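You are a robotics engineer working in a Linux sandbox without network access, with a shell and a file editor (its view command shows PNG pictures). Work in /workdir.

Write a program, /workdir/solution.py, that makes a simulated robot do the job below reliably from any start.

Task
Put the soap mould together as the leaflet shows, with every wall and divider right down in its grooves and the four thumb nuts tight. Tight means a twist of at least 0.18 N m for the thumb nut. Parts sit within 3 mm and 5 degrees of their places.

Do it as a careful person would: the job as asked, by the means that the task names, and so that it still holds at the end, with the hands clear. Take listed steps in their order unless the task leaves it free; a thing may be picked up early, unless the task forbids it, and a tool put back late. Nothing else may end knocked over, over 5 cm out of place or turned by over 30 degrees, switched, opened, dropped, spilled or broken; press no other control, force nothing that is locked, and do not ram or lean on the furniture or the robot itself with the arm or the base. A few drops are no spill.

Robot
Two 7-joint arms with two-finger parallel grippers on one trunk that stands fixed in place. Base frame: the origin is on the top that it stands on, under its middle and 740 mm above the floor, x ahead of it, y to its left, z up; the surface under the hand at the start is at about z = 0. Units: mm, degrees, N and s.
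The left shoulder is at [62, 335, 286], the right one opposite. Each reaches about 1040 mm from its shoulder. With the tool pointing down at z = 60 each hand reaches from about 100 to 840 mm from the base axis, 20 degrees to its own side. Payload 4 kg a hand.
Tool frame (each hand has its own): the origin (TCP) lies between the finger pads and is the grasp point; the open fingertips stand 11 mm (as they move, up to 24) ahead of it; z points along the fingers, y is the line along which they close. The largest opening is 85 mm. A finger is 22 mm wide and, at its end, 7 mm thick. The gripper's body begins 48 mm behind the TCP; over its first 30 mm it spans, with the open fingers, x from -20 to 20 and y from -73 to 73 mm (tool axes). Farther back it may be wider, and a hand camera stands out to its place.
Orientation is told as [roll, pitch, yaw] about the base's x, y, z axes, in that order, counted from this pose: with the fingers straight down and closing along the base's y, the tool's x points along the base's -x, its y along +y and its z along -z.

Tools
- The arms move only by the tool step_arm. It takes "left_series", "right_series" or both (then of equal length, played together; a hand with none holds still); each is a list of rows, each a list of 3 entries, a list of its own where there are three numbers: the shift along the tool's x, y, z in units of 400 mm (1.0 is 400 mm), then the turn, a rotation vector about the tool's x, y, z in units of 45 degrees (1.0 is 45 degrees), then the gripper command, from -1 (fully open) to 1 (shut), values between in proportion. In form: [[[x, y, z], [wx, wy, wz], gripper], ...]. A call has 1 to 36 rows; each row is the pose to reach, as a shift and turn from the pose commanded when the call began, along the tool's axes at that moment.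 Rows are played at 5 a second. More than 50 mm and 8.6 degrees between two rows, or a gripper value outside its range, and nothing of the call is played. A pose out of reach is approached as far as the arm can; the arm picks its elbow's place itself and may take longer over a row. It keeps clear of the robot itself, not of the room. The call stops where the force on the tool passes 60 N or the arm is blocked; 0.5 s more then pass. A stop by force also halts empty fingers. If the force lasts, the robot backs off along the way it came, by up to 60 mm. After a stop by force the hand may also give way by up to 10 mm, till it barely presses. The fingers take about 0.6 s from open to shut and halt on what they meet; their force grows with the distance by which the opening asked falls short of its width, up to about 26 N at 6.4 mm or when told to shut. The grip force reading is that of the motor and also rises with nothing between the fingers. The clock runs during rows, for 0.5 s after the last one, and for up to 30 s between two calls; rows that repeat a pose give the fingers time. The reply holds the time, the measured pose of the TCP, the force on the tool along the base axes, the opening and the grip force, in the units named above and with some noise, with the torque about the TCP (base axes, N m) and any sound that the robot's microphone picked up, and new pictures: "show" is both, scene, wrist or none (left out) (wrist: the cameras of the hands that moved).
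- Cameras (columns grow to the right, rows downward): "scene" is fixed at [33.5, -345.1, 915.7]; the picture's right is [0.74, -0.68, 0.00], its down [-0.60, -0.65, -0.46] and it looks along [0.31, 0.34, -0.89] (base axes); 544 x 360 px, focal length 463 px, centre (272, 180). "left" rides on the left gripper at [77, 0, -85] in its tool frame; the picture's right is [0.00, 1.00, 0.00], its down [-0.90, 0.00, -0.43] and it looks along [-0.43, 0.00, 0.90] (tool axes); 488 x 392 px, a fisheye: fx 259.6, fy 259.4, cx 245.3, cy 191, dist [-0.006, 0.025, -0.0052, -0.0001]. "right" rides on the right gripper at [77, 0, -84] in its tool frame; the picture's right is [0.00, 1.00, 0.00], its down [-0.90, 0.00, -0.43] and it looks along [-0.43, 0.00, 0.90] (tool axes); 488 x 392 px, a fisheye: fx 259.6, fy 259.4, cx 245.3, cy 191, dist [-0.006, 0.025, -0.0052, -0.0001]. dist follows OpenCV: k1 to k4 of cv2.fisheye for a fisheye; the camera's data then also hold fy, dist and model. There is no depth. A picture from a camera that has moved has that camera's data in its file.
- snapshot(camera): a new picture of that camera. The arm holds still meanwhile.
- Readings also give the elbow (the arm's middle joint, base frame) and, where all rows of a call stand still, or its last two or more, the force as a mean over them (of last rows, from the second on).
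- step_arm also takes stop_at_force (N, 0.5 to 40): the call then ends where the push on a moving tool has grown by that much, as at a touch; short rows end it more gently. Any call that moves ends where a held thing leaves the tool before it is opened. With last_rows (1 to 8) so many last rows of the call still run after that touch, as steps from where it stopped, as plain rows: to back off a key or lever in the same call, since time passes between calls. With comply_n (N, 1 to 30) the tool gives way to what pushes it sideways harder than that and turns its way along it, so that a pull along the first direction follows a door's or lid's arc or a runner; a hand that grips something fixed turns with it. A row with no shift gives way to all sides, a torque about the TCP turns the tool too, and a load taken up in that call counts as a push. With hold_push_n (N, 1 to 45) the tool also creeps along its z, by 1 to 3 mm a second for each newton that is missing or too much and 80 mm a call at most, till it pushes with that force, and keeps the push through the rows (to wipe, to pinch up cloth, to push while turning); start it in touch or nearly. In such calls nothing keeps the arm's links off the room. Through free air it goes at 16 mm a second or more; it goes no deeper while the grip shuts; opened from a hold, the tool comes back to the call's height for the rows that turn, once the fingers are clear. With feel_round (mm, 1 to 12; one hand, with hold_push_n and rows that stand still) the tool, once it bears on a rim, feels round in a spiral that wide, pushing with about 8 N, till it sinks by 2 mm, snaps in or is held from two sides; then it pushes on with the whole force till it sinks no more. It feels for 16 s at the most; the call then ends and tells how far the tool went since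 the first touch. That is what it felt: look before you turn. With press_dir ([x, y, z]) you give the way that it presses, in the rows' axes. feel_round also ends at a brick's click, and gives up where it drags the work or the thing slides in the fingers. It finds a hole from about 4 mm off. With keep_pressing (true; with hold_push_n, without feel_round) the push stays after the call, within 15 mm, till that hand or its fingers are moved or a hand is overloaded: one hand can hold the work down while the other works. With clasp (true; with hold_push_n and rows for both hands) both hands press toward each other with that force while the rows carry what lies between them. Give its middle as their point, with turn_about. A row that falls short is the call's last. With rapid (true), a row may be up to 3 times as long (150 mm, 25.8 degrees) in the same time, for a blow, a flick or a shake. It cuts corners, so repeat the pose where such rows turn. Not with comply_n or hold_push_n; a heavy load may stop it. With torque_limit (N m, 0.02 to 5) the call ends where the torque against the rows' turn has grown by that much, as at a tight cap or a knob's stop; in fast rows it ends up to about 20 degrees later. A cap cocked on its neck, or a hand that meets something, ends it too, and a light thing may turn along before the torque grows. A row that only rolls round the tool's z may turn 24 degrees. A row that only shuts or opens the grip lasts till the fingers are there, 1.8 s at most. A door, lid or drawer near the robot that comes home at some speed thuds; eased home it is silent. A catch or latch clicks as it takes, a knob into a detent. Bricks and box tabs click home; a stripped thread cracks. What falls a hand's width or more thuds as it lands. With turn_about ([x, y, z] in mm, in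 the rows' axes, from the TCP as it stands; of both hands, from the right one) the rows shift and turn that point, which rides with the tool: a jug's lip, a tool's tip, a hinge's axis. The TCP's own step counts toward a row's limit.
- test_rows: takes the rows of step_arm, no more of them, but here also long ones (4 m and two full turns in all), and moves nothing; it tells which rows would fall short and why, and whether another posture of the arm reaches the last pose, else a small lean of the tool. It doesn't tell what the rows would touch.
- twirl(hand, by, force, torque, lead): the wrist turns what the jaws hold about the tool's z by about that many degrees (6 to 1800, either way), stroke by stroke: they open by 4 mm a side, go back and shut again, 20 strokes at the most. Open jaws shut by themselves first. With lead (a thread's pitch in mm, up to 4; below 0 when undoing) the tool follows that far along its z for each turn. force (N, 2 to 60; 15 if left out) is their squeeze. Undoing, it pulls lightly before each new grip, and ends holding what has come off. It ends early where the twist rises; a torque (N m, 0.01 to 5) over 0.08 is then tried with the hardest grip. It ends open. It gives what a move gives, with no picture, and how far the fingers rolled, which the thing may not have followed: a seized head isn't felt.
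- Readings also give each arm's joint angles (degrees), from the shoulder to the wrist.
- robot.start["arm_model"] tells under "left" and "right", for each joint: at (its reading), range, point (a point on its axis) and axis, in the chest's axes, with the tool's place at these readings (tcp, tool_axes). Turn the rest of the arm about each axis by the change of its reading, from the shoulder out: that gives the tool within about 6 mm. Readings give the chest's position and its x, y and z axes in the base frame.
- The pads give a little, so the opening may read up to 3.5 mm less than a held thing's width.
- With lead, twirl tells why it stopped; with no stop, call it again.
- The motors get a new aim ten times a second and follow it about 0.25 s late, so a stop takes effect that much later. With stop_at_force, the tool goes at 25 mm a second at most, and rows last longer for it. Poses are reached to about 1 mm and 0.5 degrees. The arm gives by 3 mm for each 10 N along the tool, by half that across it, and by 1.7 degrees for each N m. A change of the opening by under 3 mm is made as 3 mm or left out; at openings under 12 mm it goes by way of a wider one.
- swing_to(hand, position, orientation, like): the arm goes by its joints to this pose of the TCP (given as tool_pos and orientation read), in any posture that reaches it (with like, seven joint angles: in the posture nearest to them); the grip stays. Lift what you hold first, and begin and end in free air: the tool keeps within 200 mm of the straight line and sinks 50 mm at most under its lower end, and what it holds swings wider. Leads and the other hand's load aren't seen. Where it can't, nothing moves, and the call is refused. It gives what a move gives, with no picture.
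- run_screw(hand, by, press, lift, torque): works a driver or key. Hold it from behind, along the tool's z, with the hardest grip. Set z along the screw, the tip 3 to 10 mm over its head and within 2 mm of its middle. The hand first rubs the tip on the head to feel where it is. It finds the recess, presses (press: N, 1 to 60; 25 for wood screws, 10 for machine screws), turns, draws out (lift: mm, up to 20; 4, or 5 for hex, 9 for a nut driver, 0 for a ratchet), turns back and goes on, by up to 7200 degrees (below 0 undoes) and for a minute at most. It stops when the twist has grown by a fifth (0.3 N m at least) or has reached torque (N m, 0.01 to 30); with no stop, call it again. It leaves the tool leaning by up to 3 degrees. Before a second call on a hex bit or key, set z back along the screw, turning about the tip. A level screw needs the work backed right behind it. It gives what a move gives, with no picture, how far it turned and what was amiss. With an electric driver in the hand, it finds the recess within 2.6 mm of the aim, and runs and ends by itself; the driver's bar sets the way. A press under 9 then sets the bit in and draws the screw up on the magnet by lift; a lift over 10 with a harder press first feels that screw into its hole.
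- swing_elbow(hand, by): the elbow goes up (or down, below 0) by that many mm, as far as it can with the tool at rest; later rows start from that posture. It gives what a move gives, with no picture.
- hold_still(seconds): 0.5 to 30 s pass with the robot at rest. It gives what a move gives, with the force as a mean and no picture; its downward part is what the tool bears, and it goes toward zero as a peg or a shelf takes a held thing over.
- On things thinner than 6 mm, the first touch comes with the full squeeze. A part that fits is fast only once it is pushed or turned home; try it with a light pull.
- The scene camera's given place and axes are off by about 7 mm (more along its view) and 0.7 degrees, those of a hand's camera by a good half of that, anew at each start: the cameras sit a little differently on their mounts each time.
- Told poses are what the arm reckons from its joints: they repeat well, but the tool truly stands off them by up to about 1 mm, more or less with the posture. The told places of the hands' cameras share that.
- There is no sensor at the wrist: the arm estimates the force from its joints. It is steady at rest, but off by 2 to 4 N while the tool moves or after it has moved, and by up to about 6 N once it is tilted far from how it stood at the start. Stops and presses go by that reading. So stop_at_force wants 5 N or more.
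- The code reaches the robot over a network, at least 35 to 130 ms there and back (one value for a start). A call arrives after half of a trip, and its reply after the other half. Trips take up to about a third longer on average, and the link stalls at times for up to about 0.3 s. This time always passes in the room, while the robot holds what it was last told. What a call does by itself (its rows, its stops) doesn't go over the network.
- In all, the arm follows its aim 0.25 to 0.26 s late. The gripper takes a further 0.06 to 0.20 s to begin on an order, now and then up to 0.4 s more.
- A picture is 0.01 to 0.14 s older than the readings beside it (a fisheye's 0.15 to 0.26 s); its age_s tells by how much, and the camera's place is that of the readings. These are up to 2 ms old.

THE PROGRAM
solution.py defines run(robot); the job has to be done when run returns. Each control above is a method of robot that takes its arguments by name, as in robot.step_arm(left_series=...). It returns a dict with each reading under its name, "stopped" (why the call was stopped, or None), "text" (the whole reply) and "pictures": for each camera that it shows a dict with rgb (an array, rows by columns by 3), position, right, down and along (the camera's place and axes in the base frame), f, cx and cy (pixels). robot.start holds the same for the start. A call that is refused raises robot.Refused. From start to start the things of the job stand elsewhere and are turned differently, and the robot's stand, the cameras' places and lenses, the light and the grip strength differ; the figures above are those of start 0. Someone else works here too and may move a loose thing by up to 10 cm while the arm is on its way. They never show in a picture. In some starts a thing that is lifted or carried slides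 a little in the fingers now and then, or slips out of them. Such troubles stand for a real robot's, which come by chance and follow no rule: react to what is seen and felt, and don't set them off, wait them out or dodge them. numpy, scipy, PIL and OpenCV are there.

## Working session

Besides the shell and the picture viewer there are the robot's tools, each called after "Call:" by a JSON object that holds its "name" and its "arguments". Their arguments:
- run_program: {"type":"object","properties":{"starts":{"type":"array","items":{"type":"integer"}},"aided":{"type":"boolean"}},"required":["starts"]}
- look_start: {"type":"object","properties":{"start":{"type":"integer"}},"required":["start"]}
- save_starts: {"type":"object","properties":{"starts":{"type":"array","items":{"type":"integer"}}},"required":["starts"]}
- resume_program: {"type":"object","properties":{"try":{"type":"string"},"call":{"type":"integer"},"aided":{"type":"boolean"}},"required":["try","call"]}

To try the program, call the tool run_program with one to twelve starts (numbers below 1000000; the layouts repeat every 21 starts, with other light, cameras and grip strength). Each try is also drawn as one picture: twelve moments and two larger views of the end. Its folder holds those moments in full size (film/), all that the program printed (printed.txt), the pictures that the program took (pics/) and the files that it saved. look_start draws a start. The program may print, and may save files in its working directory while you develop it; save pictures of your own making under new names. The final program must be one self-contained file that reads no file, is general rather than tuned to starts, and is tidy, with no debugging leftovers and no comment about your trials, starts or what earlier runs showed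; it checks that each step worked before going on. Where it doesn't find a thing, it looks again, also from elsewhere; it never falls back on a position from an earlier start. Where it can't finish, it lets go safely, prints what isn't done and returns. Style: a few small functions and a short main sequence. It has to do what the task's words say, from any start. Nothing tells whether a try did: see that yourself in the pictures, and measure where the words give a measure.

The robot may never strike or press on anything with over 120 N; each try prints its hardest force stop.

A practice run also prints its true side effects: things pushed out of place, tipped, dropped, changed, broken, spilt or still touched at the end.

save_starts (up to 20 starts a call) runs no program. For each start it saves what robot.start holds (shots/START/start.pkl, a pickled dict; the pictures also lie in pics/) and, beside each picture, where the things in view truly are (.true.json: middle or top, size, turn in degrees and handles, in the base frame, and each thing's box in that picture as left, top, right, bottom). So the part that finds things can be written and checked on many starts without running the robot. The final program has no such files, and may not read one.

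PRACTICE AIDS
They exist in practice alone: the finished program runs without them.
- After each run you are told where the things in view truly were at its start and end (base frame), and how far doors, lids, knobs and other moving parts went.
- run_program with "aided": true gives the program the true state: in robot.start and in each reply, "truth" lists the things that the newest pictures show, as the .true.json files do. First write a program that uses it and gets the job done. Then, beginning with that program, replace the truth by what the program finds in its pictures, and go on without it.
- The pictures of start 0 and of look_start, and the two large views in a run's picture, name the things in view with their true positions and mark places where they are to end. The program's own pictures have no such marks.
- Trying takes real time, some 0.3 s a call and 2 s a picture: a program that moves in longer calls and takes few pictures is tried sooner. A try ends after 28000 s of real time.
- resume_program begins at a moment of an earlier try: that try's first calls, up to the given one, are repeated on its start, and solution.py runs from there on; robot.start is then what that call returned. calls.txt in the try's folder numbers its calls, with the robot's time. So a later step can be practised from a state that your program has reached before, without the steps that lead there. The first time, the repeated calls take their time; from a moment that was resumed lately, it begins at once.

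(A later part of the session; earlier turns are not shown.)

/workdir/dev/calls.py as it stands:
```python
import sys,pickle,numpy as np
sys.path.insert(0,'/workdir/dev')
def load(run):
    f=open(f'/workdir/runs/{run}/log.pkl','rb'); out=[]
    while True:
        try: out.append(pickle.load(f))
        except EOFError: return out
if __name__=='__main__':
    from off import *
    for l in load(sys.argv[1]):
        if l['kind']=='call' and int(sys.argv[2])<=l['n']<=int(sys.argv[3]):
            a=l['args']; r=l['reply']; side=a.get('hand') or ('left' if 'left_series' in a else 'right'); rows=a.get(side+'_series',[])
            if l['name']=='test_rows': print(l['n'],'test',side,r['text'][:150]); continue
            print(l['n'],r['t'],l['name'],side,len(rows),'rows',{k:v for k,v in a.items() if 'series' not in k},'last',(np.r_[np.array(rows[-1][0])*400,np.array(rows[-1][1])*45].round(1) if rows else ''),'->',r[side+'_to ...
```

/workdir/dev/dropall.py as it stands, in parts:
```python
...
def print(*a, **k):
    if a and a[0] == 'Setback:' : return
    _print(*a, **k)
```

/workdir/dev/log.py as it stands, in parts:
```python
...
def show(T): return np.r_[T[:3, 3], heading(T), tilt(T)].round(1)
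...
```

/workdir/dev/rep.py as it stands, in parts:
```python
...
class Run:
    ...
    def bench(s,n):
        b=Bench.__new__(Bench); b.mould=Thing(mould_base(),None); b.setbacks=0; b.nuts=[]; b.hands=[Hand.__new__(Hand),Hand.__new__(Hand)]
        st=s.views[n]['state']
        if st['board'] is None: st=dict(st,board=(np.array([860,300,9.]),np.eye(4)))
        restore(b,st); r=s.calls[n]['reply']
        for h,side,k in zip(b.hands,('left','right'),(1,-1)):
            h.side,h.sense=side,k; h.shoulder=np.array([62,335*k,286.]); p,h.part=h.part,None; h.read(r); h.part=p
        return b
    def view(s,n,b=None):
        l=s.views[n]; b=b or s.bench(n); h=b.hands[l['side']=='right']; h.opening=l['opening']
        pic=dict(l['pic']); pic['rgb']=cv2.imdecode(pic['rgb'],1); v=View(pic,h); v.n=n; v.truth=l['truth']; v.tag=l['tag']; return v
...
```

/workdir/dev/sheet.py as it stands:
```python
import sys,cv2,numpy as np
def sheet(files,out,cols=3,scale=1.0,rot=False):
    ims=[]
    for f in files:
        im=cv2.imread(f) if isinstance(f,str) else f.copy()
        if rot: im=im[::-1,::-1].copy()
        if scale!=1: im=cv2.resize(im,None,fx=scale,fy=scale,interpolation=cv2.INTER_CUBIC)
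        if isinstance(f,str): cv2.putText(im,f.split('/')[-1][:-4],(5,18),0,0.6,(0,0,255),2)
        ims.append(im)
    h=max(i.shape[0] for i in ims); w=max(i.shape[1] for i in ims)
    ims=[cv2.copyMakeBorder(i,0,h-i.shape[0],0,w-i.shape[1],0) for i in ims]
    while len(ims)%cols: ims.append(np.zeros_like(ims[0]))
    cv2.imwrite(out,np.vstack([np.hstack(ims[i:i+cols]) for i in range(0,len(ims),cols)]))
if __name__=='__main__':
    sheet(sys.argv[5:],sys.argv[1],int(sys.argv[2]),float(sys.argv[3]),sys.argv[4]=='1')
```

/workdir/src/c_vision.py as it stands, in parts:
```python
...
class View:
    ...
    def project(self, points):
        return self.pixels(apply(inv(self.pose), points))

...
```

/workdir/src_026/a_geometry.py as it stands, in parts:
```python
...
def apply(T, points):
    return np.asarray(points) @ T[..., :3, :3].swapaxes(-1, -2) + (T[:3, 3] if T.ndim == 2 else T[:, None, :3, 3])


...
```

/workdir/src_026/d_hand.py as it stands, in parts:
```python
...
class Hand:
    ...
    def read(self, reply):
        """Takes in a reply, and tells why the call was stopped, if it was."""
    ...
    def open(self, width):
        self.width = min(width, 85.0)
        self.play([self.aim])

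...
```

View /workdir/v/a.png

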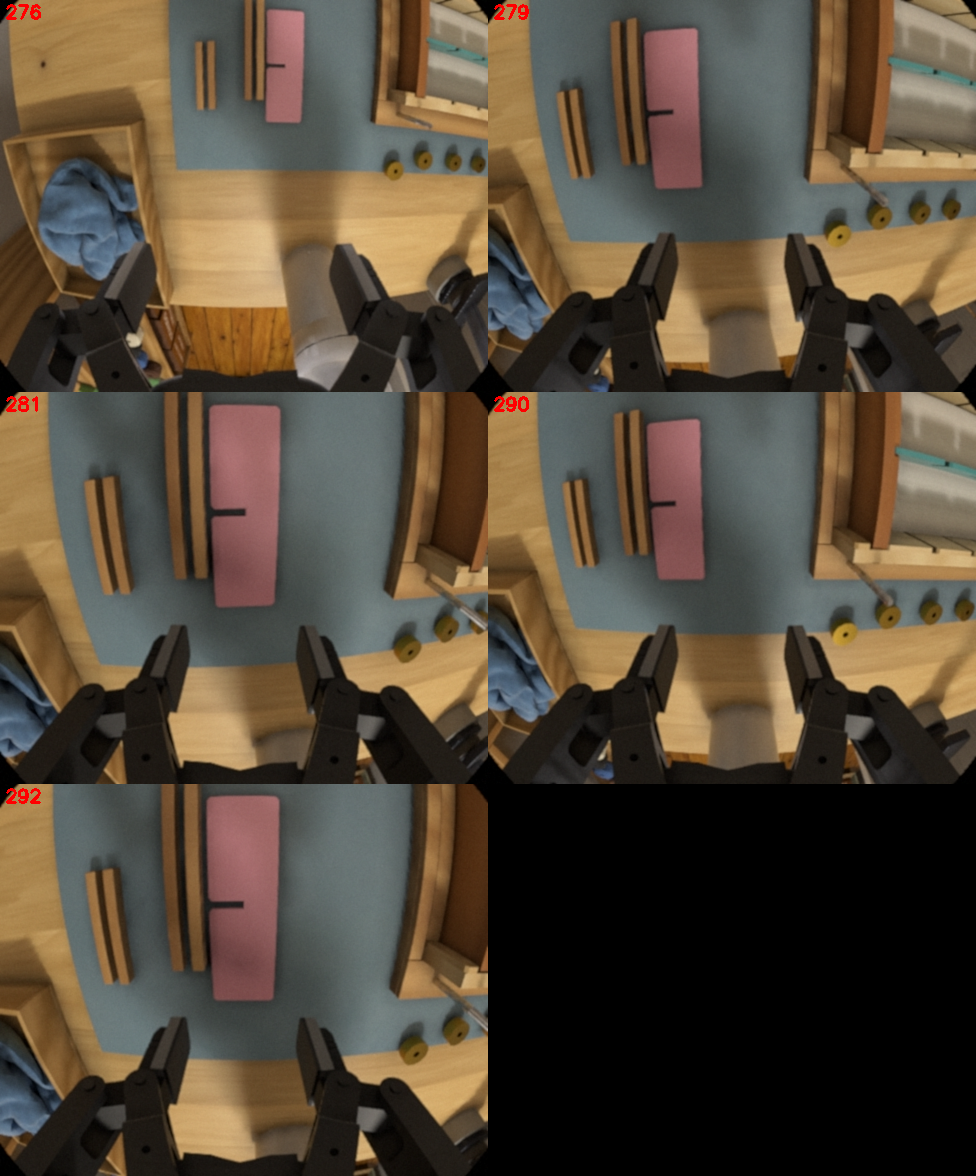

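View /workdir/v/b.png

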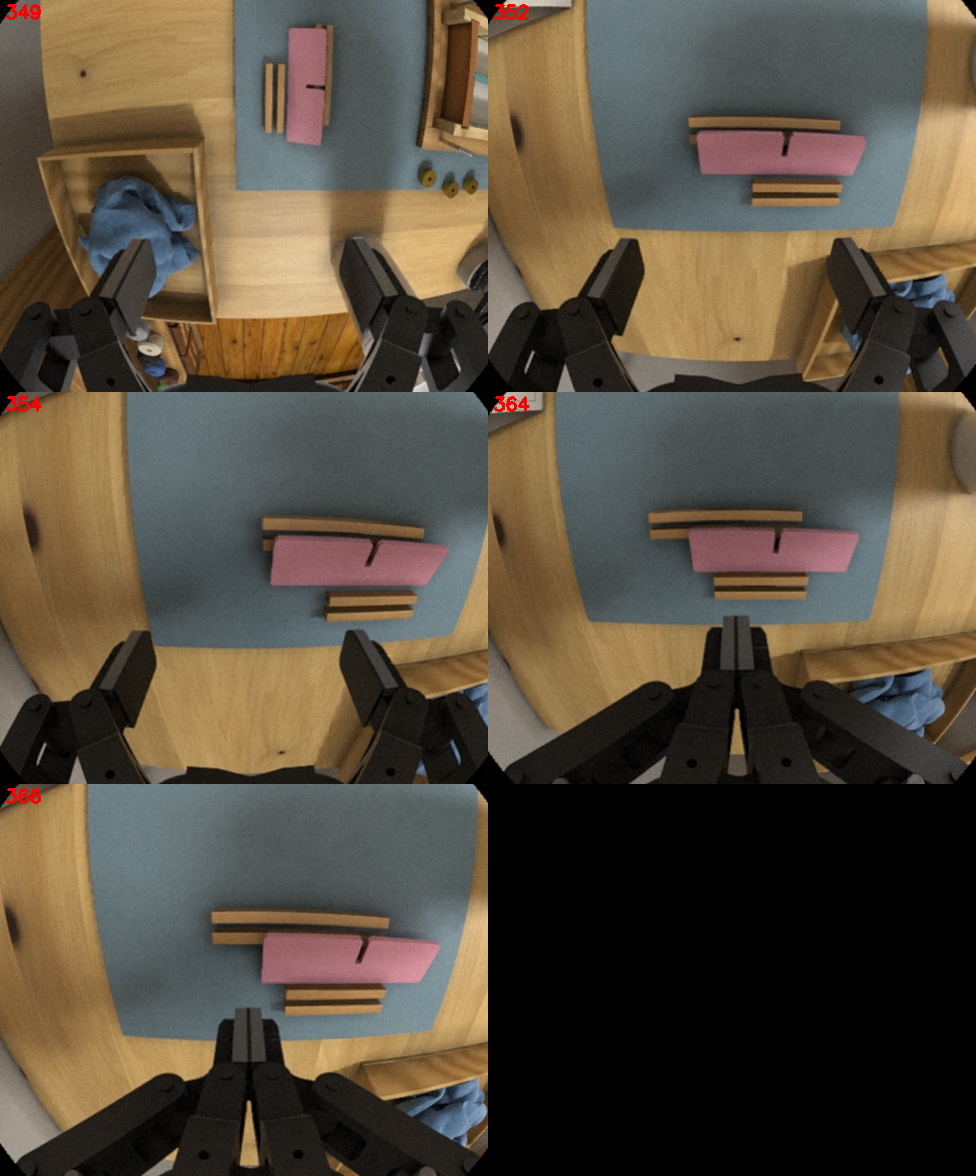

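```bash
cd /workdir && cat > /tmp/stand.py <<'E'
exec(open('/workdir/dev/rep.py').read())
def boxdraw(im,v,shape,T,sc,col=(0,255,0)):
    for lo,hi in shape.boxes:
        c=np.array(list(product(*zip(lo,hi))))
        for i in range(8):
            for j in range(i):
                if (abs(c[i]-c[j])>1e-6).sum()==1 and min(c[i,2],c[j,2])>=hi[2]-1e-6:
                    p=v.project(apply(T,np.linspace(c[i],c[j],12))); cv2.polylines(im,[np.int32((p+.5)*sc)],False,col,1)
ims=[]
for run,n in (('026_start160',281),('026_start158',366),('026_start153',None),):
    R=Run(run)
    if n is None: n=[k for k in R.views if R.views[k]['tag']=='look_around'][-2]
    b=R.bench(n); v=R.view(n,b); sc=2
    im=cv2.resize(v.rgb[...,::-1],None,fx=sc,fy=sc,interpolation=cv2.INTER_CUBIC)
    for s in b.stands: boxdraw(im,v,*s,sc); print(run,show(s.pose),s.shape.boxes.tolist())
    ims.append(im)
cv2.imwrite('v/t.png',np.vstack([np.hstack(ims[:2]),np.hstack([ims[2],ims[2]*0])]))
E
python3 /tmp/stand.py | head -6
```

```text
026_start160 [ 379.9  426.2   30.  -179.5    0. ] [[[-53.75, -11.0, -21.0], [53.75, -3.0, -9.0]], [[-53.75, 3.0, -21.0], [53.75, 11.0, -9.0]]]
026_start160 [349.2 481.1  30.  180.    0. ] [[[-36.75, -11.0, -21.0], [36.75, -3.0, -9.0]], [[-36.75, 3.0, -21.0], [36.75, 11.0, -9.0]]]
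026_start160 [ 454.8 -204.1   30.     0.3    0. ] [[[-36.75, -11.0, -21.0], [36.75, -3.0, -9.0]], [[-36.75, 3.0, -21.0], [36.75, 11.0, -9.0]]]
026_start160 [ 306.2 -204.5   30.  -179.8    0. ] [[[-36.75, -11.0, -21.0], [36.75, -3.0, -9.0]], [[-36.75, 3.0, -21.0], [36.75, 11.0, -9.0]]]
026_start160 [ 360.3 -310.9   25.    -0.     0. ] [[[-57.0, -27.0, -16.0], [57.0, 27.0, -7.0]]]
026_start160 [ 360.8 -257.1   25.    -0.1    0. ] [[[-57.0, -27.0, -16.0], [57.0, 27.0, -7.0]]]
```

View /workdir/v/t.png

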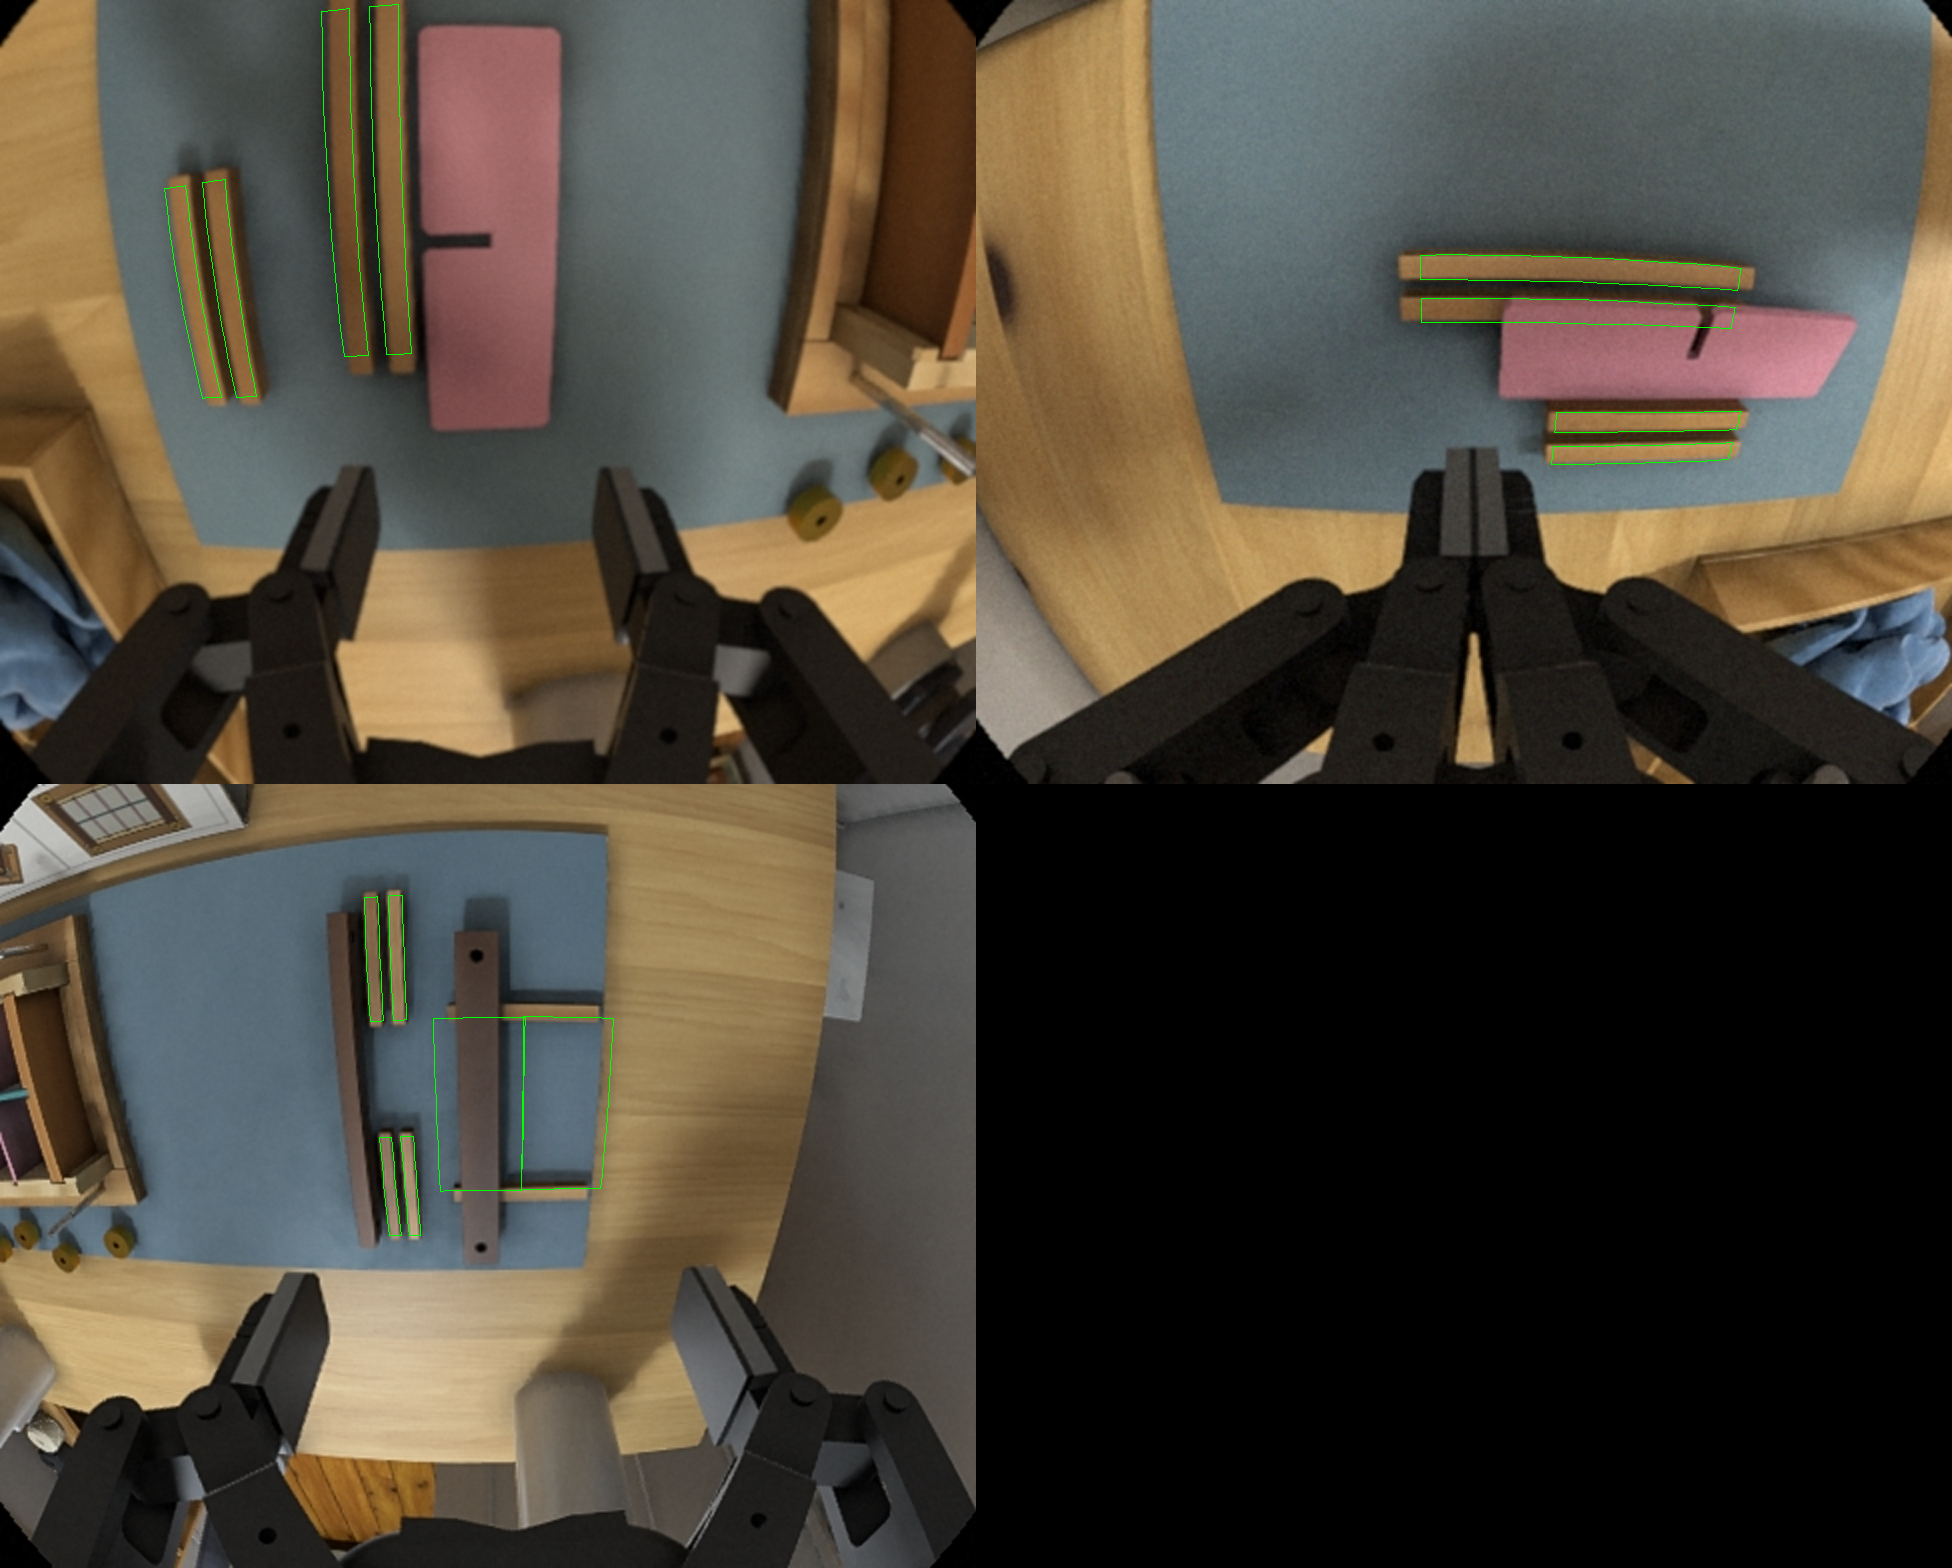

